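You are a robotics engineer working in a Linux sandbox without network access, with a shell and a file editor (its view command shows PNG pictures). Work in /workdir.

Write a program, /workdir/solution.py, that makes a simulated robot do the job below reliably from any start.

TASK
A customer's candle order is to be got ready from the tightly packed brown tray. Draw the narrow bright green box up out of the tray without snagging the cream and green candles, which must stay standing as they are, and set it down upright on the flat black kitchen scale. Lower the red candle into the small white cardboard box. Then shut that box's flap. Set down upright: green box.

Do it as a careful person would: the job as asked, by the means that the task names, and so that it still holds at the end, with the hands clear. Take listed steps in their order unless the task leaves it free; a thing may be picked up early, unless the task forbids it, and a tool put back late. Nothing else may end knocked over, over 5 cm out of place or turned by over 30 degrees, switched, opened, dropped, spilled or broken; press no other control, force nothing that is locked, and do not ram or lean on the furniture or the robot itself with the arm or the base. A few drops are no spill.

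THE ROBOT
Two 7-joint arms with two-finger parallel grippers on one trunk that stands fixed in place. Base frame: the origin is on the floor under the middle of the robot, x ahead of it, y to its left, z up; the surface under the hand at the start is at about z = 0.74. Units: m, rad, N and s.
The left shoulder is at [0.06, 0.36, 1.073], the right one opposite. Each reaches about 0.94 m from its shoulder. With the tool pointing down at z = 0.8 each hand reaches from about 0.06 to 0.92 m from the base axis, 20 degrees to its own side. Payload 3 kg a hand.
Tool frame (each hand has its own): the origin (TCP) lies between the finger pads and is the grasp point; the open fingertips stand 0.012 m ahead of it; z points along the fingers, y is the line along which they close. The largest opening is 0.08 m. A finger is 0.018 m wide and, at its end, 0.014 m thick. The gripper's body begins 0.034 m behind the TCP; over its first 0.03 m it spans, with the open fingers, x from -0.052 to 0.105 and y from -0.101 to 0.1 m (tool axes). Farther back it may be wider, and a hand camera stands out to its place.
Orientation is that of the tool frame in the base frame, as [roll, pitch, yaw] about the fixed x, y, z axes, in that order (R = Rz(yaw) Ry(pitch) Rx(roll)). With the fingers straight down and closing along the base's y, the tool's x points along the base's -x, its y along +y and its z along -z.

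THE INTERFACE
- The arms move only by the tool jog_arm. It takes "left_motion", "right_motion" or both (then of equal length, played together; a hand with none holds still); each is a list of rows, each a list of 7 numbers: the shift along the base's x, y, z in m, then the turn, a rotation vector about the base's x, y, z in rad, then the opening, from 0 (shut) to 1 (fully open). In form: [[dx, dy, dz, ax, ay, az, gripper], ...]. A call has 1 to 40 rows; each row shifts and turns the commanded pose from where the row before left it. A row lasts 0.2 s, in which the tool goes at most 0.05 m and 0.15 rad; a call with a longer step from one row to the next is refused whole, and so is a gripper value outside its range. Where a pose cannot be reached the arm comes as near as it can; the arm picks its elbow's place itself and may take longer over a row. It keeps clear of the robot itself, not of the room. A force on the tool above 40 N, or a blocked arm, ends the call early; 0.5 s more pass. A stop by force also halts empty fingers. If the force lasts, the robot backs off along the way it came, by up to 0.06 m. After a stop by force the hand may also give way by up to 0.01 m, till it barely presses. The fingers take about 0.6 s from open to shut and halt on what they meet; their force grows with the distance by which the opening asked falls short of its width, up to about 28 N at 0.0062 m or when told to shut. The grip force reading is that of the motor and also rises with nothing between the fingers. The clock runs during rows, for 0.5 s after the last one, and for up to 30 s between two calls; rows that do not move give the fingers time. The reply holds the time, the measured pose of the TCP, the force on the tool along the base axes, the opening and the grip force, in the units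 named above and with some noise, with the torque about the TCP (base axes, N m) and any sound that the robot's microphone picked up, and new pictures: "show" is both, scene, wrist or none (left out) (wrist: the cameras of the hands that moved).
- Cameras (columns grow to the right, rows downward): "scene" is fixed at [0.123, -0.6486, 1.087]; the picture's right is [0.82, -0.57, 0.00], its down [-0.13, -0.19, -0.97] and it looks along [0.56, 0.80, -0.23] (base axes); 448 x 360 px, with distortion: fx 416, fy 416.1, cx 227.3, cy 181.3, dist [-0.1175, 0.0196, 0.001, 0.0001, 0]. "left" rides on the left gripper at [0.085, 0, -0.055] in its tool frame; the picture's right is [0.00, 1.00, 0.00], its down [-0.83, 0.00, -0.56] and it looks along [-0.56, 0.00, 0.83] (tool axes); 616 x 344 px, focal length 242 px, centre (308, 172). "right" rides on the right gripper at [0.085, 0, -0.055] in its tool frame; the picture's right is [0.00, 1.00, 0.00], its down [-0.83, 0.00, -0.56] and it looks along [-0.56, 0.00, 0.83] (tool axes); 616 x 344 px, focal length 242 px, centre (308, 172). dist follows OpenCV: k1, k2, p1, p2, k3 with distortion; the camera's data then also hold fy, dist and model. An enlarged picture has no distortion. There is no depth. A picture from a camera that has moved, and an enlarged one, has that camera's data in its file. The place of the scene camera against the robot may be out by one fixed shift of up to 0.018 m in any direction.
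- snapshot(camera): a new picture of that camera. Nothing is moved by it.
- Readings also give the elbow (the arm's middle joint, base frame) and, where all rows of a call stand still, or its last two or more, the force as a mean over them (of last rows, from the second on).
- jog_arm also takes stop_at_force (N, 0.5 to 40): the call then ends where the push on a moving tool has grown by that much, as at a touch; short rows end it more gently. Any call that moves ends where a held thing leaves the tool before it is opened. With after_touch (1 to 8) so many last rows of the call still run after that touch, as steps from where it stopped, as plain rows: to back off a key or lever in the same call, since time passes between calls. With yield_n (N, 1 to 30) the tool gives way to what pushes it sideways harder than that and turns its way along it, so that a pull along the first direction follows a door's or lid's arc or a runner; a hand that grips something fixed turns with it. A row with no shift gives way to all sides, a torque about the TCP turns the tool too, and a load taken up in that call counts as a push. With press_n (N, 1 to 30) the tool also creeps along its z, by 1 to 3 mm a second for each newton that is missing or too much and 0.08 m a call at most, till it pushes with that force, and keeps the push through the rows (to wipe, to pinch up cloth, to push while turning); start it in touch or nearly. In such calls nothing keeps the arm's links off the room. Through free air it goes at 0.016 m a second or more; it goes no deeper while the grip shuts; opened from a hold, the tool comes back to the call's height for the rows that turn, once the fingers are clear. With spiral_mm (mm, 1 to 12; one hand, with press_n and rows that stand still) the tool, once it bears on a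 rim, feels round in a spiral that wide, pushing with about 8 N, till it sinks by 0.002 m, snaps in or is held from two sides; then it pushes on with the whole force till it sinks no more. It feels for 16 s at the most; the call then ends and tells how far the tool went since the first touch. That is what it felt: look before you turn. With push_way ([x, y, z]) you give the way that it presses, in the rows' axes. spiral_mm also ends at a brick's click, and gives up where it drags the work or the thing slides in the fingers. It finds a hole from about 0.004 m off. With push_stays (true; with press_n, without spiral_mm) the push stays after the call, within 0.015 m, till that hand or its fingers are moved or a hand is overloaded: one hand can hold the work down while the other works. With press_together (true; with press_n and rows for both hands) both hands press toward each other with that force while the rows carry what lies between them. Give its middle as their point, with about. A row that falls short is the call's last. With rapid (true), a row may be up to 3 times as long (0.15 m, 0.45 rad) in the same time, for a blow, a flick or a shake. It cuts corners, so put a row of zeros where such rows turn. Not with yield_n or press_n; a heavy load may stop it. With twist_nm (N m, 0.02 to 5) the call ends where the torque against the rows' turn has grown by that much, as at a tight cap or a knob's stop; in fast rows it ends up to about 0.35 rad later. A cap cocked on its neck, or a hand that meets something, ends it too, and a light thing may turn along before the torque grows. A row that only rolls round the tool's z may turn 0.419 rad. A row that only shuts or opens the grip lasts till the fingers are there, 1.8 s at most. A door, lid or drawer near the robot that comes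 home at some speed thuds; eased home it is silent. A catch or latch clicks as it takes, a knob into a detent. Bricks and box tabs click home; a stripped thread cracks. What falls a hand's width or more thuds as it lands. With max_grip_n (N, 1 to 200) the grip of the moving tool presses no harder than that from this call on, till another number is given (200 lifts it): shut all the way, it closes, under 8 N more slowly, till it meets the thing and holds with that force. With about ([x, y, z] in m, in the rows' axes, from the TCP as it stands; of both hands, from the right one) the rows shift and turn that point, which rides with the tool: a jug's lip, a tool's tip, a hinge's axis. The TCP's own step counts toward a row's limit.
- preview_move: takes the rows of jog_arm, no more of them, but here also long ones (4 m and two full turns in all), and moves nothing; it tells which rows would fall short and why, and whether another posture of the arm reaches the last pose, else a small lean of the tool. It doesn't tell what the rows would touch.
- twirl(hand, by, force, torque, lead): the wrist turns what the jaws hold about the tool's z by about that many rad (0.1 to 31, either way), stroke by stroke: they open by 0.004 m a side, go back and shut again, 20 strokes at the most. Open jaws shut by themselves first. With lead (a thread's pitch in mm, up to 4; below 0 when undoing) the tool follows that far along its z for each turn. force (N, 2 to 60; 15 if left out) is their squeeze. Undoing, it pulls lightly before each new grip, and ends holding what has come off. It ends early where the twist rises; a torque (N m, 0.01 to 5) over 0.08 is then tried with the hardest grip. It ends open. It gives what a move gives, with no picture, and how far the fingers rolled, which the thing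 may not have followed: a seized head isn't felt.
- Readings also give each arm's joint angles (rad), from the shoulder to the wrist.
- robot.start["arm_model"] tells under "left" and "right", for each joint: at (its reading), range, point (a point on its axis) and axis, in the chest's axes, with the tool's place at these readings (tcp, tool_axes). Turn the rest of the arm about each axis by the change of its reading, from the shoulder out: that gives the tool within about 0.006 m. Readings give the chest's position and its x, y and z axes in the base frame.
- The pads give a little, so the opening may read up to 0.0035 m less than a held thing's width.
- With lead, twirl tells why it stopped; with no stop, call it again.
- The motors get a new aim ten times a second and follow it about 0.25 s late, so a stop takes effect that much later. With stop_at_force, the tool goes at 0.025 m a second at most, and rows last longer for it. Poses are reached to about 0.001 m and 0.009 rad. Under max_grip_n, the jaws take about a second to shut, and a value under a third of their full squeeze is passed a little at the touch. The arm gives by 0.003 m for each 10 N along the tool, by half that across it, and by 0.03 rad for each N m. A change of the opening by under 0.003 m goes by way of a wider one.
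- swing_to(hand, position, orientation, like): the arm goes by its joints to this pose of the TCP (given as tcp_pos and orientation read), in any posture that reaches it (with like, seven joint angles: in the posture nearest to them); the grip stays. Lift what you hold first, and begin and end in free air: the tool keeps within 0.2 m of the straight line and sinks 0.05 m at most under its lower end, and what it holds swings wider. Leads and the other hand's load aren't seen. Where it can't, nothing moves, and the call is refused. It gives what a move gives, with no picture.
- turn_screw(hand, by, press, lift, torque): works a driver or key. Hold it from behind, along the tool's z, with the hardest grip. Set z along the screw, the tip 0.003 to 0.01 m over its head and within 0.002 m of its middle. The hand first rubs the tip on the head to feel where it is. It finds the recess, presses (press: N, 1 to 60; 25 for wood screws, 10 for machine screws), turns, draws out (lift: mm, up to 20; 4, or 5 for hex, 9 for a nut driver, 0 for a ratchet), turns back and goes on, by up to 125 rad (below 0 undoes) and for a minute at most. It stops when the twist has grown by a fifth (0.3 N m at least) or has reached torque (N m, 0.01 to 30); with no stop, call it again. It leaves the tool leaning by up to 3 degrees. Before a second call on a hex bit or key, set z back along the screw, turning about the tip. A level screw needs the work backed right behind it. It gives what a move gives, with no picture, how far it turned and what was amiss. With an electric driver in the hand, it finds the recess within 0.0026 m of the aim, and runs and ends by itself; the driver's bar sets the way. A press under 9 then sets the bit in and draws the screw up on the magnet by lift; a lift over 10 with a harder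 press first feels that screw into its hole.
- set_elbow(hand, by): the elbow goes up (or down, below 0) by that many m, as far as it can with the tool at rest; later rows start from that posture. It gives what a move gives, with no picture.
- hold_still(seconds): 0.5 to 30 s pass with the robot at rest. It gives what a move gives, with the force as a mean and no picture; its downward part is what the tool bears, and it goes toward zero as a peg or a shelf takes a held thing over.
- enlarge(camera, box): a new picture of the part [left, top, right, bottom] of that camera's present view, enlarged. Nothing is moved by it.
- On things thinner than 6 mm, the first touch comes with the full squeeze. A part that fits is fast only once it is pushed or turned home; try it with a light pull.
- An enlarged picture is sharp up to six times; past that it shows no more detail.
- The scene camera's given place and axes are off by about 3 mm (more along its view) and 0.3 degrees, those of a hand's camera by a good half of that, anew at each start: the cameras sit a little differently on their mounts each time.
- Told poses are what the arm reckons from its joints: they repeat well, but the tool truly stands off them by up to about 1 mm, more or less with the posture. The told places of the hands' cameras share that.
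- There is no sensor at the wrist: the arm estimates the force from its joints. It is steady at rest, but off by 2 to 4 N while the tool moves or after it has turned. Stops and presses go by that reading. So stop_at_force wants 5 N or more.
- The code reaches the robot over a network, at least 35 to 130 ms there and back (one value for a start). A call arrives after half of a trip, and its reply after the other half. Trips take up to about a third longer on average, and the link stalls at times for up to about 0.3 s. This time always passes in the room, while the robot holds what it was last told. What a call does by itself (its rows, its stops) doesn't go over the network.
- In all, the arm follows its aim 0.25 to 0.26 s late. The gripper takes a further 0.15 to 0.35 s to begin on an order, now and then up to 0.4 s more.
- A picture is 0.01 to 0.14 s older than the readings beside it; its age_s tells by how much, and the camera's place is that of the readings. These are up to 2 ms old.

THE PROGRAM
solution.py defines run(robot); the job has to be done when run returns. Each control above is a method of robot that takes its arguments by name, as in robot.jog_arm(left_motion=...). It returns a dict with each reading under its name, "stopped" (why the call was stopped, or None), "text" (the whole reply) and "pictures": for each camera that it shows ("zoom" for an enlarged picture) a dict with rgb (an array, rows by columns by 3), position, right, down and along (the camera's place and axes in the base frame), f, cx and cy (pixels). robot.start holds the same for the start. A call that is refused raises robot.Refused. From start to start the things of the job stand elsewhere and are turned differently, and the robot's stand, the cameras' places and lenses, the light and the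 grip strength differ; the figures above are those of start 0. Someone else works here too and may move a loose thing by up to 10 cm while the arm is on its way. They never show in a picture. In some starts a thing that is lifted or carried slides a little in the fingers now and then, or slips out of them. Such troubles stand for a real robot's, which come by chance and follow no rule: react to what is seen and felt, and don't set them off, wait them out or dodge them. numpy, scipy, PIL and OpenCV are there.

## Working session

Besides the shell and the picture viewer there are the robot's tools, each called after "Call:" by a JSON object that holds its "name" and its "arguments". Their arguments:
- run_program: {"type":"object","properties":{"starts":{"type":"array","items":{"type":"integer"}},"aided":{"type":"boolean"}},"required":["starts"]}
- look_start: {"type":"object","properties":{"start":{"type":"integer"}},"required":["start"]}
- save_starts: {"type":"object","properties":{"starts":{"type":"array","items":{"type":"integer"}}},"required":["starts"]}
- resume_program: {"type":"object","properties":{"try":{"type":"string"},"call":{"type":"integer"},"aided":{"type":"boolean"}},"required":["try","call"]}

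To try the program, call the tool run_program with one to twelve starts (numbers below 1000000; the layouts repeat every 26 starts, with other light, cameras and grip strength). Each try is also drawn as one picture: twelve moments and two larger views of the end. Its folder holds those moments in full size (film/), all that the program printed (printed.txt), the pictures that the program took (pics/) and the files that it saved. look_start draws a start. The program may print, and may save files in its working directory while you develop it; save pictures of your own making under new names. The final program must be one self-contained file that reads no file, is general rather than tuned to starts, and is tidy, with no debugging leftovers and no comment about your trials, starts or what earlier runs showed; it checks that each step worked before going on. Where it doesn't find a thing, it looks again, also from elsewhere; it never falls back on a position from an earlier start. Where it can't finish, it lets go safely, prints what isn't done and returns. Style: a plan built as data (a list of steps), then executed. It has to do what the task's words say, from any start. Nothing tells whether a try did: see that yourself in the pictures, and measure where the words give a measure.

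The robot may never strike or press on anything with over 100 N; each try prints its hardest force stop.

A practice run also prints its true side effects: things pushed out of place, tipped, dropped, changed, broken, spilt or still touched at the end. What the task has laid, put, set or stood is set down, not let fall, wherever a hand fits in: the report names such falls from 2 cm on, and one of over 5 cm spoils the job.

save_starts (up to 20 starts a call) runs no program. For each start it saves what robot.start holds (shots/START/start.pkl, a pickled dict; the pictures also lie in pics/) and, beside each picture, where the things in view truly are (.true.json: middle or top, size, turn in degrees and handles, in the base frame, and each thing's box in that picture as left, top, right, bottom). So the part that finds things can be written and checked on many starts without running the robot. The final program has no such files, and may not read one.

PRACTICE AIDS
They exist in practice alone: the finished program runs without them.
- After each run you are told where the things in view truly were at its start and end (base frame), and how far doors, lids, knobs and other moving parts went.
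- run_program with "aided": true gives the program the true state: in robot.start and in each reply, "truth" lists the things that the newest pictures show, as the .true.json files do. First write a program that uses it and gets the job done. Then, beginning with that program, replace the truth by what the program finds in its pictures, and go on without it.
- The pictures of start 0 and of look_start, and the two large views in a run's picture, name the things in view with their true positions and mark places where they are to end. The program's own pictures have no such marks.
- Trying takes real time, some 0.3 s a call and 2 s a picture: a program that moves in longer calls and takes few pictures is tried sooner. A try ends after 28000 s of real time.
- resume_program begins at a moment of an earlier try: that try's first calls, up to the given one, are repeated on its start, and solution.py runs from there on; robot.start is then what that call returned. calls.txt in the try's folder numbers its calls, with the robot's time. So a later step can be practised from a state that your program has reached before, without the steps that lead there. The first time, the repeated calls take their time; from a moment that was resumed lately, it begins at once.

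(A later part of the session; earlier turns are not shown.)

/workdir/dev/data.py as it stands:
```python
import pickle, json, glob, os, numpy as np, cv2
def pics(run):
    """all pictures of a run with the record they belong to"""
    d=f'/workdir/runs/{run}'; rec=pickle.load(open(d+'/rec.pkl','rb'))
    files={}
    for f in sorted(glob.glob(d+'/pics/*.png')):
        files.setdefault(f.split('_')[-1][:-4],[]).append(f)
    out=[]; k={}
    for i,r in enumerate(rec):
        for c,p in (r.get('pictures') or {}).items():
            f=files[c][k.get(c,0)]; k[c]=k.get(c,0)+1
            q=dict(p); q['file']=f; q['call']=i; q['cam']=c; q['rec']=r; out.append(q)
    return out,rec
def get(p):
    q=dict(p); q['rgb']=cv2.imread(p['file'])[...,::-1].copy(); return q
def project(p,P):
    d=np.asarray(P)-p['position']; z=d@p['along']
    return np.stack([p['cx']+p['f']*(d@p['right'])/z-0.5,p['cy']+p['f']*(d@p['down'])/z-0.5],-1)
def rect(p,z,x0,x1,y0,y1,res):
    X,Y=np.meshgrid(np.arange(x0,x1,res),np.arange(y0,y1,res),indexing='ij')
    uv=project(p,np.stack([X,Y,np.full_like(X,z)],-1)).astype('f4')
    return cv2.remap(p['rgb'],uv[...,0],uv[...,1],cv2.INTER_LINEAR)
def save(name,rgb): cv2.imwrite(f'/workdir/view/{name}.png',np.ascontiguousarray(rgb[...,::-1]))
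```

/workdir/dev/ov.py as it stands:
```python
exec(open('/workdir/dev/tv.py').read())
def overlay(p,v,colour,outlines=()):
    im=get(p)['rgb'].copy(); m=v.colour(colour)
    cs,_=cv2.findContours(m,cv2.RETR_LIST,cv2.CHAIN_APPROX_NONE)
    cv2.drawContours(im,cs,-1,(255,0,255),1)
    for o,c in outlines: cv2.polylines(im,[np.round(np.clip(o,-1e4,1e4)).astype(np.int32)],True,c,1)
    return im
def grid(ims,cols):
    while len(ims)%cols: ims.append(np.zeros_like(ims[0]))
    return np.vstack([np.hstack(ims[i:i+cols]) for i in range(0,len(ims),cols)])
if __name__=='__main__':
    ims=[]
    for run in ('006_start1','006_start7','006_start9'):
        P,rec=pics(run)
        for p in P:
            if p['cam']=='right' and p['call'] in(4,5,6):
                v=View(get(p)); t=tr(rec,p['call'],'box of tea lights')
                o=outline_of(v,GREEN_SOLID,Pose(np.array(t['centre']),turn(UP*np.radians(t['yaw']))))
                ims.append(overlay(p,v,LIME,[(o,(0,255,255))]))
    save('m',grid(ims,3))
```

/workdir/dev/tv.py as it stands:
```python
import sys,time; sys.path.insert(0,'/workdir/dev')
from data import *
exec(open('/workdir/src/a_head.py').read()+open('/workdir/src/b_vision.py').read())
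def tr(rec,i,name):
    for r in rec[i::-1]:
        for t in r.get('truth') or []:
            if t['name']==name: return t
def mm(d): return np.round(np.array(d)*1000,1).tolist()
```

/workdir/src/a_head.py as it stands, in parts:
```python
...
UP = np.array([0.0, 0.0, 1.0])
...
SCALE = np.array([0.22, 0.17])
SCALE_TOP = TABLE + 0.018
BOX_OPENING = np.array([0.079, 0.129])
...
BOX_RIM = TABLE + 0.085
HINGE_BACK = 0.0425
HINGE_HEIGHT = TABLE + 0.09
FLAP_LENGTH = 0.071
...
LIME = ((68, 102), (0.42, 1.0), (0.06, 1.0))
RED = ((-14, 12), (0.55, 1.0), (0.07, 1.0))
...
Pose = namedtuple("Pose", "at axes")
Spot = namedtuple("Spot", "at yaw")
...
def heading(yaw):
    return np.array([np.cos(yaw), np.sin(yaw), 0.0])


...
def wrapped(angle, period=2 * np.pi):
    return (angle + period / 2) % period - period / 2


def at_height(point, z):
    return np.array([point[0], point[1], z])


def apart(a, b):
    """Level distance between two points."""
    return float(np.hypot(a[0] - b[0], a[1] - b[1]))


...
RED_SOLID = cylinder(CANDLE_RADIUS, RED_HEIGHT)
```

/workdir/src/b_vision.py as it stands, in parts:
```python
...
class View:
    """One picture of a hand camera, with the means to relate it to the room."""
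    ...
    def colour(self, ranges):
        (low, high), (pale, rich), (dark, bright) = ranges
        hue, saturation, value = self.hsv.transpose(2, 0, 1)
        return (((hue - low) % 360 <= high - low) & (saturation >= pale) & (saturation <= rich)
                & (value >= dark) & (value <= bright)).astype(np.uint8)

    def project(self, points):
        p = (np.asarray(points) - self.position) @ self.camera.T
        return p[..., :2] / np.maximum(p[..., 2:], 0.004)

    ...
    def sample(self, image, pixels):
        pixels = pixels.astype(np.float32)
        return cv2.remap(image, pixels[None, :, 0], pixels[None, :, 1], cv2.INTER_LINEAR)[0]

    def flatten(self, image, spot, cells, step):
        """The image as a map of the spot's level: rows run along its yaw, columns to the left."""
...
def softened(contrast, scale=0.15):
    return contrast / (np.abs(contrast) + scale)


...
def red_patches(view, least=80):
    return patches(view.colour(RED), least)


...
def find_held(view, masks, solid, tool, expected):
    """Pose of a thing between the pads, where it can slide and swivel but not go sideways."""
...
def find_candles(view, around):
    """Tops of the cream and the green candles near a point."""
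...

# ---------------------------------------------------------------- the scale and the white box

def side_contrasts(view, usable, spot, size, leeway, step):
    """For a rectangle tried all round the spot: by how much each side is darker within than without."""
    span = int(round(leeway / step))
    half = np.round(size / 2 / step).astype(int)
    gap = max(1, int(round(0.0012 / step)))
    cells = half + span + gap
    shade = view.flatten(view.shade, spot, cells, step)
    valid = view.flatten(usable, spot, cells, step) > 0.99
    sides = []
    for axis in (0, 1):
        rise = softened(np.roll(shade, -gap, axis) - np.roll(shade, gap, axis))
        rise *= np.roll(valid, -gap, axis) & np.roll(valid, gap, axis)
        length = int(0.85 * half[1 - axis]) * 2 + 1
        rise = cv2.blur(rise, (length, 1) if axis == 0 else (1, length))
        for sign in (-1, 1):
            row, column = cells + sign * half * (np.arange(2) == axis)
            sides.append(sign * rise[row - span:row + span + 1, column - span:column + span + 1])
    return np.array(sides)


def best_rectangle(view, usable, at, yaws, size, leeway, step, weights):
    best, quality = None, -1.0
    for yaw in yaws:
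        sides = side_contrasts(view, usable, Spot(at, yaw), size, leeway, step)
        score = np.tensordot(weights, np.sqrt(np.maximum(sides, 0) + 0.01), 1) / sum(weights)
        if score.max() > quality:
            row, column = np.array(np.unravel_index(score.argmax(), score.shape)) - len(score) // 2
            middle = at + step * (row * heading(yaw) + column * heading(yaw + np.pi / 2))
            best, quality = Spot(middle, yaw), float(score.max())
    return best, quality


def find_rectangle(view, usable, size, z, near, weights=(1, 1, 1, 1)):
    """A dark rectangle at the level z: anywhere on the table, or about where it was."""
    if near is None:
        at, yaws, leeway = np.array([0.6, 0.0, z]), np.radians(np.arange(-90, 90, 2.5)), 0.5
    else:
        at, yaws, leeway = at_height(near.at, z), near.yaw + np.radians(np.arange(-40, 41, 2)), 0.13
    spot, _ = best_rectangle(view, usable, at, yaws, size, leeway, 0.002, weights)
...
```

View /workdir/view/m.png

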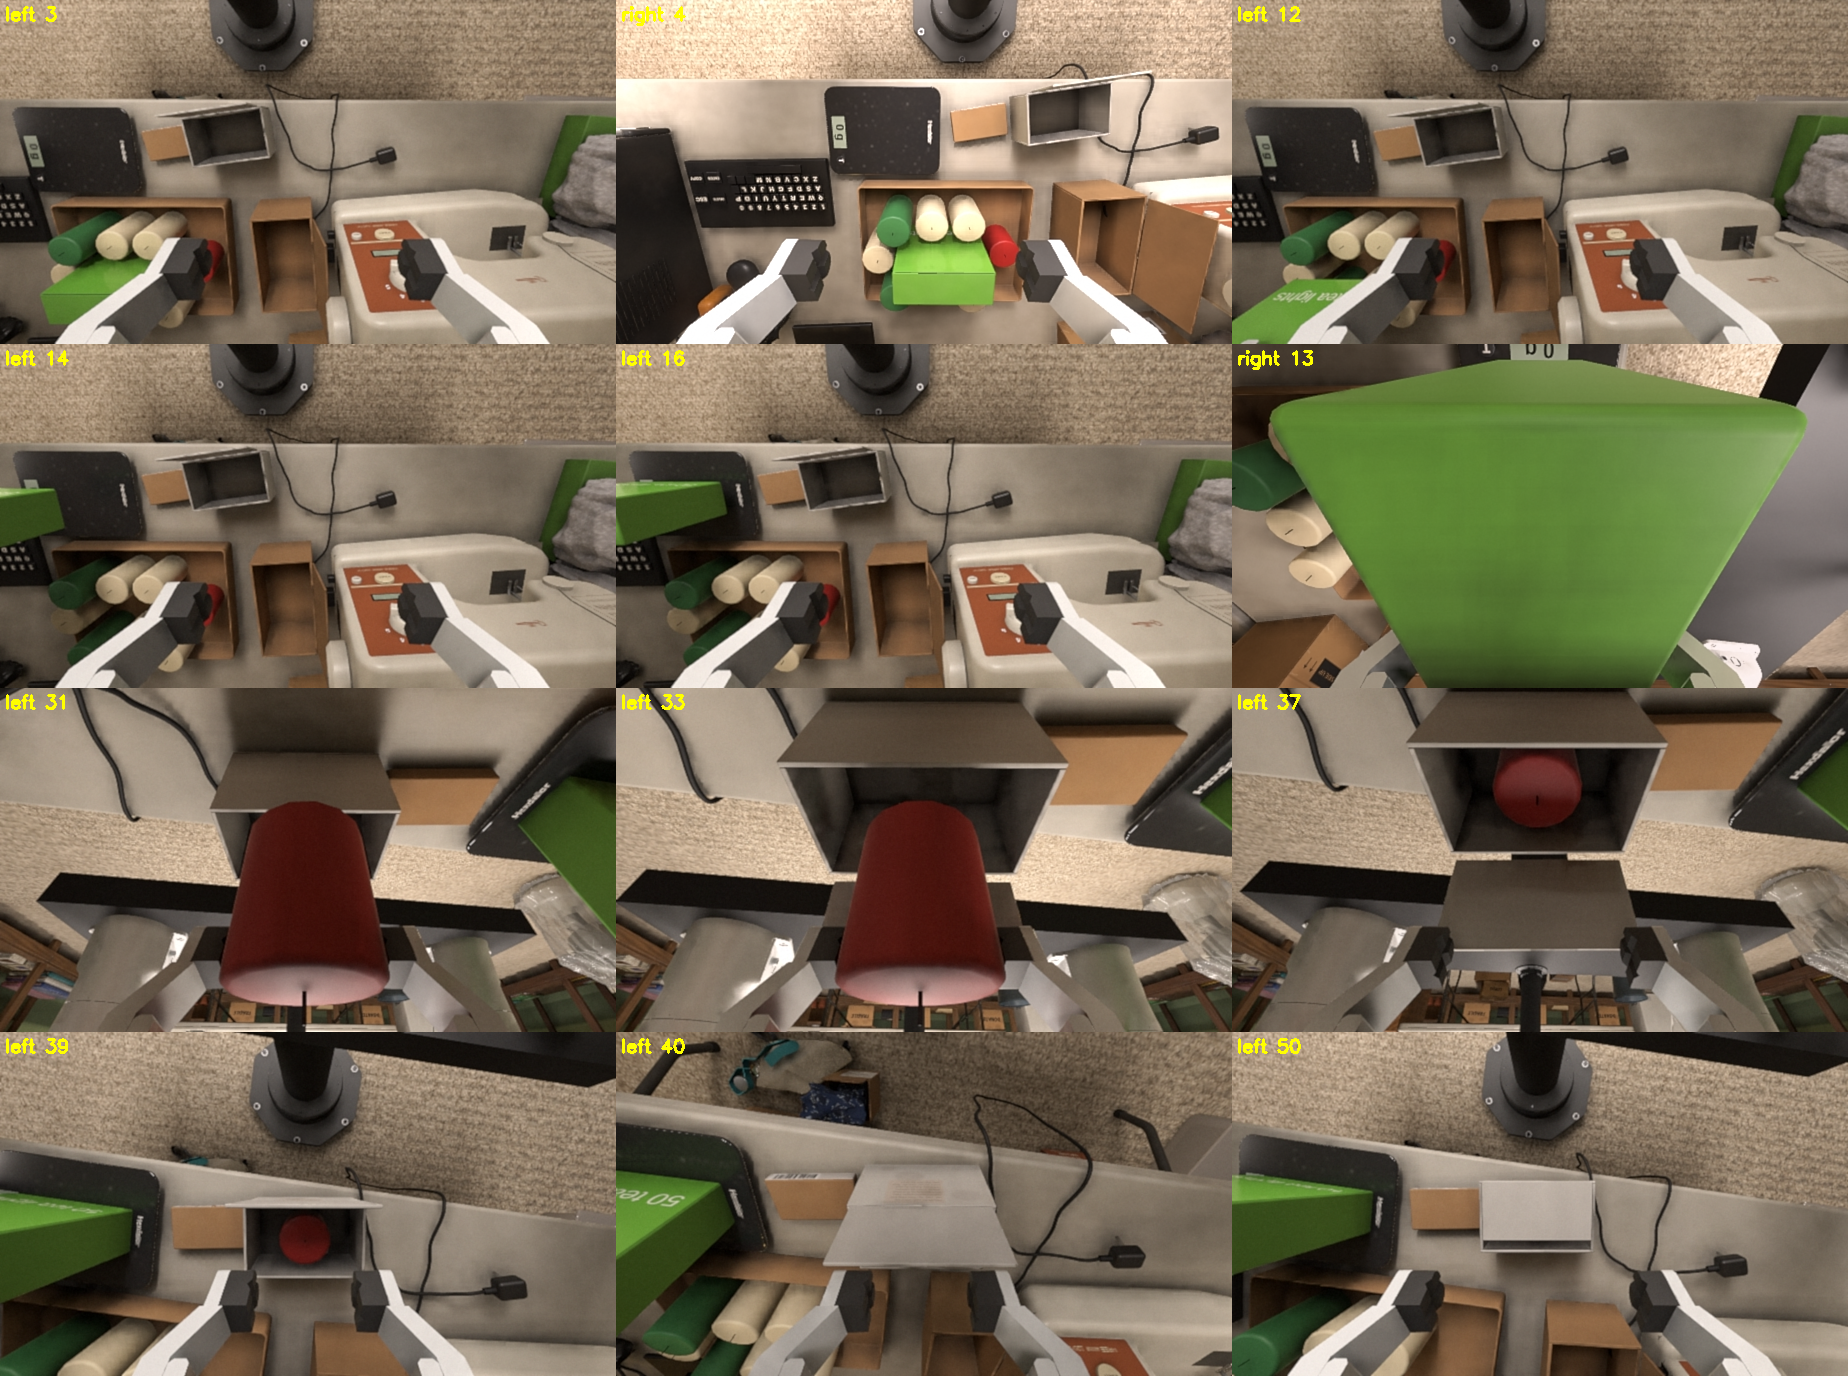

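```bash
cd /workdir && python3 - <<'E'
s=open('src/b_vision.py').read()
i=s.index('# ---------------------------------------------------------------- the scale and the white box')
s=s[:i]+'''# ---------------------------------------------------------------- the scale and the white box

def dark_within(inside, on, outside):
    return softened(outside - inside, 0.25)


def bright_rim(inside, on, outside):
    return softened(np.minimum(on - inside, 2.5 * (on - outside) + 0.03), 0.1)


def rectangle_scores(view, usable, shape, spot, leeway, step):
    """For the rectangle tried all round the spot: how well the parts of its sides in view show."""
    span, gap = round(leeway / step), round(shape.gap / step)
    half = np.round(np.array(shape.size) / 2 / step).astype(int)
    cells = half + span + gap
    shade = view.flatten(view.shade, spot, cells, step)
    valid = view.flatten(usable, spot, cells, step) > 0.99
    shown = seen = 0.0
    for axis, side in product((0, 1), (-1, 1)):
        inside, outside = np.roll(shade, side * gap, axis), np.roll(shade, -side * gap, axis)
        counts = (np.roll(valid, gap, axis) & np.roll(valid, -gap, axis)).astype(np.float32)
        length = int(0.85 * half[1 - axis]) * 2 + 1
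        window = (length, 1) if axis == 0 else (1, length)
        row, column = cells + side * half * (np.arange(2) == axis)
        tried = np.s_[row - span:row + span + 1, column - span:column + span + 1]
        shown = shown + cv2.blur(shape.edge(inside, shade, outside) * counts, window)[tried] / 4
        seen = seen + cv2.blur(counts, window)[tried] / 4
    return shown / np.maximum(seen, 0.7)


def best_rectangle(view, usable, shape, at, yaws, leeway, step):
    best, quality = None, -np.inf
    for yaw in yaws:
        score = rectangle_scores(view, usable, shape, Spot(at, yaw), leeway, step)
        if score.max() > quality:
            row, column = np.array(np.unravel_index(score.argmax(), score.shape)) - len(score) // 2
            middle = at + step * (row * heading(yaw) + column * heading(yaw + np.pi / 2))
            best, quality = Spot(middle, yaw), float(score.max())
    return best, quality


def find_rectangle(view, shape, near=None):
    """A level rectangle: anywhere on the table, or about where it was."""
    carried = cv2.dilate(view.colour(LIME) | view.colour(RED), np.ones((5, 5), np.uint8))
    usable = view.clear * (1 - carried)
    if near is None:
        at, yaws, leeway = np.array([0.6, 0.0, shape.z]), np.radians(np.arange(-90, 90, 2.5)), 0.45
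    else:
        at, yaws, leeway = at_height(near.at, shape.z), near.yaw + np.radians(np.arange(-40, 41, 2)), 0.13
    spot, _ = best_rectangle(view, usable, shape, at, yaws, leeway, shape.gap / 2)
    yaws = spot.yaw + np.radians(np.arange(-2.4, 2.5, 0.4))
    spot, quality = best_rectangle(view, usable, shape, spot.at, yaws, shape.gap, shape.gap / 7)
    find_rectangle.quality = quality
    return spot if quality > shape.least else None


Rectangle = namedtuple("Rectangle", "size z edge gap least")
SCALE_SHAPE = Rectangle(SCALE, SCALE_TOP - 0.005, dark_within, 0.007, 0.0)
RIM_SHAPE = Rectangle(BOX_OPENING + 0.003, BOX_RIM, bright_rim, 0.0035, 0.0)


def hinge_of(box):
    return at_height(box.at - heading(box.yaw) * HINGE_BACK, HINGE_HEIGHT)


def flap_contrast(view, box, angle):
    """How well the picture bears out the free edges of a flap that stands at this angle."""
    across = heading(box.yaw + np.pi / 2) * BOX_OPENING[1] / 2
    hinge = hinge_of(box)
    lip = hinge + FLAP_LENGTH * (heading(box.yaw) * np.cos(angle) + UP * np.sin(angle))
    shares, found = np.linspace(0.08, 0.92, 24)[:, None], []
    for a, b in ((lip - across, lip + across), (hinge - across, lip - across), (hinge + across, lip + across)):
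        pixels = view.project(a + shares * (b - a))
        along = (pixels[-1] - pixels[0]) / (np.linalg.norm(pixels[-1] - pixels[0]) + 1e-9)
        normal = along[::-1] * (1, -1)
        profile = np.array([view.sample(view.shade, pixels + k * normal) for k in range(-3, 4)])
        rise = softened(profile[2:] - profile[:-2], 0.08) * view.sample(view.clear, pixels)
        found.append(np.abs(rise).mean(axis=1).max())
    return (2 * found[0] + found[1] + found[2]) / 4


def flap_angle(view, box, low=0, high=150):
    """The flap's angle (zero is shut) and how clearly it shows."""
    angles = np.radians(np.arange(low, high + 1, 2))
    contrasts = [flap_contrast(view, box, angle) for angle in angles]
    return angles[np.argmax(contrasts)], max(contrasts)
'''
open('src/b_vision.py','w').write(s)
E
cat > dev/t5.py <<'E'
exec(open('/workdir/dev/tv.py').read())
import warnings; warnings.simplefilter('ignore')
from collections import defaultdict
from multiprocessing import Pool
def box_truth(rec,c):
    f=tr(rec,c,'small white box front flap'); ax=f['axis']; yaw=np.arctan2(ax[0],-ax[1]); return Spot(at_height(np.array(f['pivot'])+heading(yaw)*HINGE_BACK,BOX_RIM),yaw),f
def falseq(v,shape,spot):
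    keep=v.clear.copy()
    c=np.array([spot.at+heading(spot.yaw)*a*(shape.size[0]/2+.012)+heading(spot.yaw+np.pi/2)*b*(shape.size[1]/2+.012) for a,b in((1,1),(1,-1),(-1,-1),(-1,1))])
    cv2.fillPoly(v.clear,[np.round(v.project(c)).astype(np.int32)],0)
    find_rectangle(v,shape); v.clear=keep; return find_rectangle.quality
def one(d):
    cv2.setNumThreads(1)
    rng=np.random.default_rng(0); S=[]
    run=d.split('/')[-1]; P,rec=pics(run)
    for p in P:
        c,cam=p['call'],p['cam']
        if cam=='scene': continue
        v=View(get(p))
        if (cam,c) in(('left',3),('right',4),('left',12),('left',14),('left',16),('right',19),('right',20)):
            t=tr(rec,c,'kitchen scale'); near=None if c<5 else Spot(np.array(t['centre'])+[*rng.uniform(-.07,.07,2),0],np.pi/2)
            g=find_rectangle(v,SCALE_SHAPE,near); q=find_rectangle.quality
            S.append((('scale',cam,c),[*mm((g.at-t['centre'])[:2]),np.degrees(wrapped(g.yaw-np.pi/2,np.pi)),q,falseq(v,SCALE_SHAPE,Spot(np.array(t['centre']),np.pi/2))] if g else [np.nan]*3+[q,0]))
        if (cam,c) in(('left',3),('right',4),('right',20),('left',31),('left',33),('left',37),('left',39)):
            b,f=box_truth(rec,c); near=None if c<5 else Spot(b.at+[*rng.uniform(-.07,.07,2),0],b.yaw)
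            g=find_rectangle(v,RIM_SHAPE,near); q=find_rectangle.quality
            S.append((('box',cam,c),[*mm((g.at-b.at)[:2]),np.degrees(wrapped(g.yaw-b.yaw,np.pi)),q,falseq(v,RIM_SHAPE,b)] if g else [np.nan]*3+[q,0]))
            if g:
                g=Spot(g.at,b.yaw+wrapped(g.yaw-b.yaw,np.pi))
                a,q=flap_angle(v,g,60,130); a2,q2=flap_angle(v,Spot(g.at,g.yaw+np.pi),60,130)
                S.append((('flap',cam,c),[np.degrees(a)-92,0,0,q,q2]))
    return S
S=defaultdict(list)
for r in Pool(8).map(one,sorted(glob.glob('/workdir/runs/006_*'))):
    for k,v in r: S[k].append(v)
for k,v in sorted(S.items()):
    v=np.array(v); print(k,'none',np.isnan(v[:,0]).sum(),'mean',np.round(np.nanmean(v[:,:3],0),1),'max',np.round(np.nanmax(np.abs(v[:,:3]),0),1),'q %.2f-%.2f'%(v[:,3].min(),v[:,3].max()),'false %.2f-%.2f'%(v[:,4].min(),v[:,4].max()),'margin %.2f'%(v[:,3]-v[:,4]).min())
E
nproc; time python3 dev/t5.py
```

```text
2
('box', 'left', 3) none 0 mean [-0.5 -0.8  0.1] max [1.7 3.  0.7] q 0.41-0.82 false 0.23-0.38 margin 0.17
('box', 'left', 31) none 0 mean [ 62.9 -57.7  -3.5] max [ 86.9 196.4   9.6] q 0.12-0.31 false 0.12-0.26 margin -0.09
('box', 'left', 33) none 0 mean [74.2  9.4  0.6] max [84.  11.8  0.8] q 0.22-0.33 false 0.15-0.25 margin 0.04
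('box', 'left', 37) none 0 mean [74.1 11.9  0.5] max [83.  16.9  1.2] q 0.21-0.33 false 0.08-0.22 margin -0.01
('box', 'left', 39) none 0 mean [ 0.  -0.6  0. ] max [2.9 3.3 0.8] q 0.55-0.82 false 0.23-0.34 margin 0.28
('box', 'right', 4) none 0 mean [ 33.7 -56.4   7. ] max [188.2 295.7  81.2] q 0.28-0.52 false 0.28-0.35 margin -0.01
('box', 'right', 20) none 0 mean [  6.3 -25.8   0.3] max [ 45.4 131.1   2.8] q 0.23-0.49 false 0.24-0.46 margin -0.08
('flap', 'left', 3) none 0 mean [0.2 0.  0. ] max [2. 0. 0.] q 0.77-0.88 false 0.57-0.73 margin 0.06
('flap', 'left', 31) none 0 mean [-19.   0.   0.] max [32.  0.  0.] q 0.11-0.53 false 0.10-0.44 margin -0.33
('flap', 'left', 33) none 0 mean [-17.6   0.    0. ] max [30.  0.  0.] q 0.14-0.40 false 0.00-0.34 margin -0.21
('flap', 'left', 37) none 0 mean [-6.  0.  0.] max [32.  0.  0.] q 0.30-0.45 false 0.00-0.40 margin -0.10
('flap', 'left', 39) none 0 mean [1.2 0.  0. ] max [2. 0. 0.] q 0.67-0.86 false 0.00-0.00 margin 0.67
('flap', 'right', 4) none 0 mean [4.2 0.  0. ] max [22.  0.  0.] q 0.33-0.86 false 0.00-0.61 margin -0.01
('flap', 'right', 20) none 0 mean [0. 0. 0.] max [26.  0.  0.] q 0.23-0.56 false 0.00-0.45 margin -0.02
('scale', 'left', 3) none 0 mean [  6.7   3.  -10.4] max [22.5 29.4 88.8] q 0.54-0.73 false 0.44-0.53 margin 0.06
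('scale', 'left', 12) none 0 mean [ 5.   1.7 -1.7] max [ 7.1 18.8  3.6] q 0.56-0.73 false 0.43-0.54 margin 0.02
('scale', 'left', 14) none 0 mean [ 6.6  6.3 -0.4] max [ 8.5 17.4  0.8] q 0.63-0.76 false 0.43-0.54 margin 0.11
('scale', 'left', 16) none 0 mean [ 1.4  3.  -0.8] max [ 7.8 11.   3.6] q 0.59-0.73 false 0.43-0.54 margin 0.06
('scale', 'right', 4) none 0 mean [6.  1.6 0.2] max [8.  5.  1.6] q 0.74-0.80 false 0.41-0.58 margin 0.19
('scale', 'right', 19) none 0 mean [ 2.6  5.4 -0.8] max [ 6.4 22.1  3.2] q 0.43-0.78 false 0.39-0.56 margin -0.06
('scale', 'right', 20) none 0 mean [-1.7 -0.2  0.2] max [5.1 5.6 2.4] q 0.64-0.78 false 0.39-0.51 margin 0.13
real	1m59.587s
user	3m30.133s
sys	0m24.987s
```

```bash
cd /workdir && python3 - <<'E'
s=open('src/b_vision.py').read()
old=s[s.index('def dark_within('):s.index('def best_rectangle(')]
new='''def dark_within(inside, on, outside):
    return softened(outside - inside, 0.25)


def bright_rim(inside, on, outside):
    return softened(on - inside, 0.12) * (0.75 + 0.25 * softened(on - outside, 0.06))


def rectangle_scores(view, usable, shape, spot, leeway, step):
    """For the rectangle tried all round the spot: how well all four of its sides show."""
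    span, gap = round(leeway / step), round(shape.gap / step)
    half = np.round(np.array(shape.size) / 2 / step).astype(int)
    cells = half + span + gap
    shade = view.flatten(view.shade, spot, cells, step)
    valid = view.flatten(usable, spot, cells, step) > 0.99
    score = 1.0
    for axis, side in product((0, 1), (-1, 1)):
        inside, outside = np.roll(shade, side * gap, axis), np.roll(shade, -side * gap, axis)
        seen = np.roll(valid, gap, axis) & np.roll(valid, -gap, axis)
        contrast = np.where(seen, shape.edge(inside, shade, outside), np.float32(0.25))
        length = int(0.88 * half[1 - axis]) * 2 + 1
        row, column = cells + side * half * (np.arange(2) == axis)
        mean = cv2.blur(contrast, (length, 1) if axis == 0 else (1, length))
        score = score * np.maximum(mean[row - span:row + span + 1, column - span:column + span + 1], 0.03)
    return score ** 0.25


'''
s=s.replace(old,new)
open('src/b_vision.py','w').write(s)
E
sed -i 's/Pool(8)/Pool(2)/' dev/t5.py; time python3 dev/t5.py
```

```text
('box', 'left', 3) none 0 mean [ 0.3 -0.6  0.1] max [3.4 3.  0.7] q 0.31-0.80 false 0.31-0.37 margin -0.03
('box', 'left', 31) none 0 mean [1.8 0.2 0. ] max [4.1 2.1 0.8] q 0.44-0.68 false 0.33-0.37 margin 0.08
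('box', 'left', 33) none 0 mean [0.9 0.1 0.1] max [3.3 2.1 0.8] q 0.52-0.66 false 0.35-0.36 margin 0.17
('box', 'left', 37) none 0 mean [ 1.1 -0.1  0.1] max [2.8 2.6 0.8] q 0.62-0.70 false 0.36-0.37 margin 0.26
('box', 'left', 39) none 0 mean [ 0.9 -0.3  0.1] max [2.8 2.6 0.8] q 0.51-0.59 false 0.32-0.34 margin 0.18
('box', 'right', 4) none 0 mean [-0.9  0.2 -0.1] max [2.4 4.9 0.7] q 0.40-0.72 false 0.33-0.43 margin 0.00
('box', 'right', 20) none 0 mean [6.5 0.7 0. ] max [29.   9.   1.6] q 0.31-0.42 false 0.33-0.38 margin -0.02
('flap', 'left', 3) none 0 mean [1. 0. 0.] max [2. 0. 0.] q 0.77-0.88 false 0.57-0.73 margin 0.06
('flap', 'left', 31) none 0 mean [-1.8  0.   0. ] max [10.  0.  0.] q 0.18-0.24 false 0.29-0.50 margin -0.30
('flap', 'left', 33) none 0 mean [-1.6  0.   0. ] max [32.  0.  0.] q 0.14-0.19 false 0.31-0.48 margin -0.34
('flap', 'left', 37) none 0 mean [-17.2   0.    0. ] max [32.  0.  0.] q 0.28-0.33 false 0.38-0.45 margin -0.17
('flap', 'left', 39) none 0 mean [2. 0. 0.] max [2. 0. 0.] q 0.73-0.85 false 0.00-0.00 margin 0.73
('flap', 'right', 4) none 0 mean [0. 0. 0.] max [2. 0. 0.] q 0.74-0.86 false 0.48-0.61 margin 0.16
('flap', 'right', 20) none 0 mean [7.4 0.  0. ] max [24.  0.  0.] q 0.23-0.69 false 0.00-0.72 margin -0.03
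('scale', 'left', 3) none 0 mean [ 4.8  1.5 -2.3] max [ 7.1 21.   4.1] q 0.51-0.73 false 0.36-0.42 margin 0.11
('scale', 'left', 12) none 0 mean [ 4.8  5.2 -2.2] max [ 7.  28.3  3.6] q 0.48-0.73 false 0.36-0.41 margin 0.07
('scale', 'left', 14) none 0 mean [ 6.6  3.3 -0.4] max [ 8.5 18.4  1.6] q 0.52-0.61 false 0.36-0.41 margin 0.11
('scale', 'left', 16) none 0 mean [0.4 3.2 0.8] max [13.8 11.  15.2] q 0.38-0.59 false 0.36-0.41 margin -0.02
('scale', 'right', 4) none 0 mean [6.  1.8 0.1] max [8. 5. 2.] q 0.73-0.80 false 0.40-0.44 margin 0.30
('scale', 'right', 19) none 0 mean [ 4.1  3.4 -2.4] max [11.7  5.8  8.4] q 0.38-0.61 false 0.33-0.40 margin 0.00
('scale', 'right', 20) none 0 mean [-1.4 -0.7  0.6] max [5.1 4.4 2.4] q 0.50-0.78 false 0.34-0.42 margin 0.08
real	1m53.861s
user	2m46.548s
sys	0m27.697s
```

```bash
cd /workdir && cat > dev/t7.py <<'E'
exec(open('/workdir/dev/tv.py').read())
for n,d in enumerate(sorted(glob.glob('/workdir/runs/006_*'))):
    run=d.split('/')[-1]; P,rec=pics(run)
    if n==0:
        print([np.round(j['range'],2).tolist() for j in rec[0]['arm_model']['left']['joints']] if 'joints' in rec[0]['arm_model']['left'] else rec[0]['arm_model']['left'])
    if n<4: print(run,'j',rec[33]['left_joint angles'],rec[24]['left_joint angles'], 'right',rec[7]['right_joint angles'])
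    p=[p for p in P if (p['cam'],p['call'])==('left',21)][0]; v=View(get(p)); red=np.array(tr(rec,21,'red pillar candle')['centre'])
    find_candles.q=[]; tops=find_candles(v,red)
    T=[]
    for r in rec[:22]:
        for t in r.get('truth') or []:
            if t['name'] in('cream pillar candle','green pillar candle') and not any(apart(t['centre'],o)<0.03 for o in T): T.append(t['centre'])
    print(run,'found',[(round(min(apart(a,o) for o in T)*1000),round(float(q),2)) for a,q in zip(tops,find_candles.q)],'missed',[mm((o-red)[:2]) for o in T if not any(apart(a,o)<0.01 for a in tops)])
    out=[]; ref=None
    for p in P:
        c=p['call']
        if p['cam']=='left' and c in(25,26,27,31,33) and rec[c]['left_opening']>0.03:
            v=View(get(p)); t=tr(rec,c,'red pillar candle')
            tool=Pose(np.array(rec[c]['left_tcp_pos']),Rotation.from_euler('xyz',rec[c]['left_orientation']).as_matrix())
            ex=Pose(tool.at-UP*0.023,np.eye(3)); g=find_held(v,red_patches(v,2000),RED_SOLID,tool,ex)
            loc=np.r_[tool.axes.T@(g.at-t['centre'])*1000,np.degrees((tool.axes[:,1]@Rotation.from_matrix(g.axes).as_rotvec()))][[0,2,3]]
            ref=loc if ref is None else ref; out.append(np.round(loc-ref,1).tolist())
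    print('   held diff',out[1:])
E
python3 dev/t7.py
```

```text
{'at': [0.1604, -0.2515, 0.14731, 2.24694, 0.04136, 1.14302, 0.28658], 'range': [[-2.86234, 2.86234], [-1.72788, 1.72788], [-2.86234, 2.86234], [0.10472, 3.03687], [-2.86234, 2.86234], [-0.57596, 3.12414], [-3.64774, 2.07694]], 'point': [[0.06, 0.36, 0.0], [0.06, 0.36, 0.0], [-0.0176, 0.3726, 0.3061], [0.0585, 0.348, 0.3264], [0.4255, 0.2364, 0.2424], [0.4255, 0.2364, 0.2424], [0.51, 0.2114, 0.1355]], 'axis': [[0.0, 0.0, -1.0], [0.1598, 0.9872, 0.0], [0.2457, -0.0398, -0.9685], [0.2984, 0.9538, 0.0365], [-0.8731, 0.2573, 0.4141], [0.2822, 0.9594, -0.0011], [-0.0004, 0.0012, 1.0]], 'slides': [False, False, False, False, False, False, False], 'tcp': [0.5101, 0.2113, 0.0355], 'tool_axes': [[-1.0, -0.0005, -0.0004], [-0.0005, 1.0, -0.0012], [0.0004, -0.0012, -1.0]]}
006_start1 j [-0.513, 0.401, 1.119, 2.295, -0.244, 0.878, -2.215] [0.531, 0.895, 0.014, 1.468, -0.332, 0.606, 0.967] right [0.127, 0.651, 0.232, 1.649, -0.188, 0.864, -1.131]
006_start1 found [(3, 0.77), (2, 0.74), (4, 0.68), (4, 0.42), (308, 0.29), (53, 0.29), (2, 0.41), (2, 0.36)] missed [[0.0, -242.0]]
   held diff [[0.2, -0.9, 1.0], [-0.4, -0.4, 0.1], [0.1, -0.3, 2.6], [1.1, -1.4, 4.8]]
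006_start10 j [-0.56, 0.433, 1.045, 2.22, -0.278, 0.937, -2.323] [0.377, 0.946, 0.082, 1.396, -0.271, 0.567, 0.49] right [0.22, 0.864, 0.213, 1.269, -0.187, 1.028, -1.112]
006_start10 found [(1, 0.73), (3, 0.71), (4, 0.66), (4, 0.42), (277, 0.34), (2, 0.4), (4, 0.39)] missed [[0.0, -242.0]]
   held diff [[-0.1, -0.9, 1.5], [0.6, -0.5, 2.7], [0.6, -1.1, 4.1], [1.3, 2.4, 1.8]]
006_start17 j [-0.431, 0.508, 1.016, 2.135, -0.321, 0.955, -2.217] [0.457, 1.026, 0.068, 1.237, -0.279, 0.658, 0.618] right [0.136, 0.805, 0.227, 1.379, -0.192, 0.983, -1.169]
006_start17 found [(1, 0.72), (3, 0.71), (4, 0.67), (26, 0.32), (57, 0.28), (4, 0.41), (5, 0.36)] missed [[0.0, -242.0], [68.0, -142.0]]
   held diff [[0.5, 0.1, 1.5]]
006_start18 j [-0.651, 0.288, 1.161, 2.379, -0.136, 0.866, -2.374] [0.126, 0.635, 0.367, 1.698, -0.19, 0.571, -0.162] right [0.229, 0.7, 0.201, 1.557, -0.164, 0.902, -1.091]
006_start18 found [(3, 0.82), (3, 0.75), (4, 0.37)] missed [[83.0, -57.0], [0.0, -242.0], [68.0, -209.0], [68.0, -142.0]]
   held diff []
006_start2 found [(2, 0.78), (4, 0.74), (4, 0.63), (6, 0.42), (237, 0.31), (5, 0.41), (6, 0.4)] missed [[0.0, -242.0]]
   held diff [[-0.1, -0.5, 0.6]]
006_start23 found [(3, 0.68), (2, 0.68), (4, 0.65), (4, 0.45), (304, 0.3), (2, 0.39), (2, 0.39)] missed [[0.0, -242.0]]
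   held diff [[0.4, -0.2, 0.1], [0.3, -0.0, 0.4], [2.7, -0.1, 4.0], [0.6, -3.9, 2.9]]
006_start4 found [(0, 0.76), (1, 0.71), (3, 0.6), (4, 0.37), (54, 0.28), (2, 0.4), (1, 0.39)] missed [[0.0, -242.0]]
   held diff [[-0.8, 0.6, 0.4], [-0.5, -0.3, 0.6], [-0.8, 3.6, 1.0], [-0.5, 4.2, 1.7]]
006_start7 found [(4, 0.72), (4, 0.7), (2, 0.63), (22, 0.31), (312, 0.3), (5, 0.41), (5, 0.39)] missed [[68.0, -142.0], [0.0, -242.0]]
   held diff [[0.9, 0.3, -0.0], [1.1, -0.1, 0.4], [3.3, -6.4, 6.6], [5.8, 0.8, 4.0]]
006_start8 found [(3, 0.82), (3, 0.76), (2, 0.69), (4, 0.44), (259, 0.32), (2, 0.39), (4, 0.38)] missed [[0.0, -242.0]]
   held diff [[0.5, -0.6, 2.2], [0.8, -0.7, 1.5], [-2.5, 3.7, -0.6], [-1.6, 3.2, 0.6]]
006_start9 found [(0, 0.77), (1, 0.75), (2, 0.63), (2, 0.4), (307, 0.32), (53, 0.27), (1, 0.41), (1, 0.32)] missed [[0.0, -242.0]]
   held diff [[0.9, -2.2, 3.1], [-0.6, -0.8, 0.5], [-1.9, 0.2, 5.5], [-1.4, 2.2, 3.9]]
```

```bash
cd /workdir && cat > dev/t8.py <<'E'
__name__='x'; exec(open('/workdir/dev/ov.py').read())
ims=[]
for run in ('006_start18','006_start7','006_start17'):
    P,rec=pics(run)
    p=[p for p in P if (p['cam'],p['call'])==('left',21)][0]; ims.append(overlay(p,View(get(p)),CREAM))
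for run,c in (('006_start7',25),('006_start7',31),('006_start7',33),('006_start4',25),('006_start4',31),('006_start23',33)):
    P,rec=pics(run)
    p=[p for p in P if (p['cam'],p['call'])==('left',c)][0]; ims.append(overlay(p,View(get(p)),((-20,13),(0.18,1),(0.04,1))))
save('m',grid(ims,3))
E
python3 dev/t8.py
```

```text
(no output)
```

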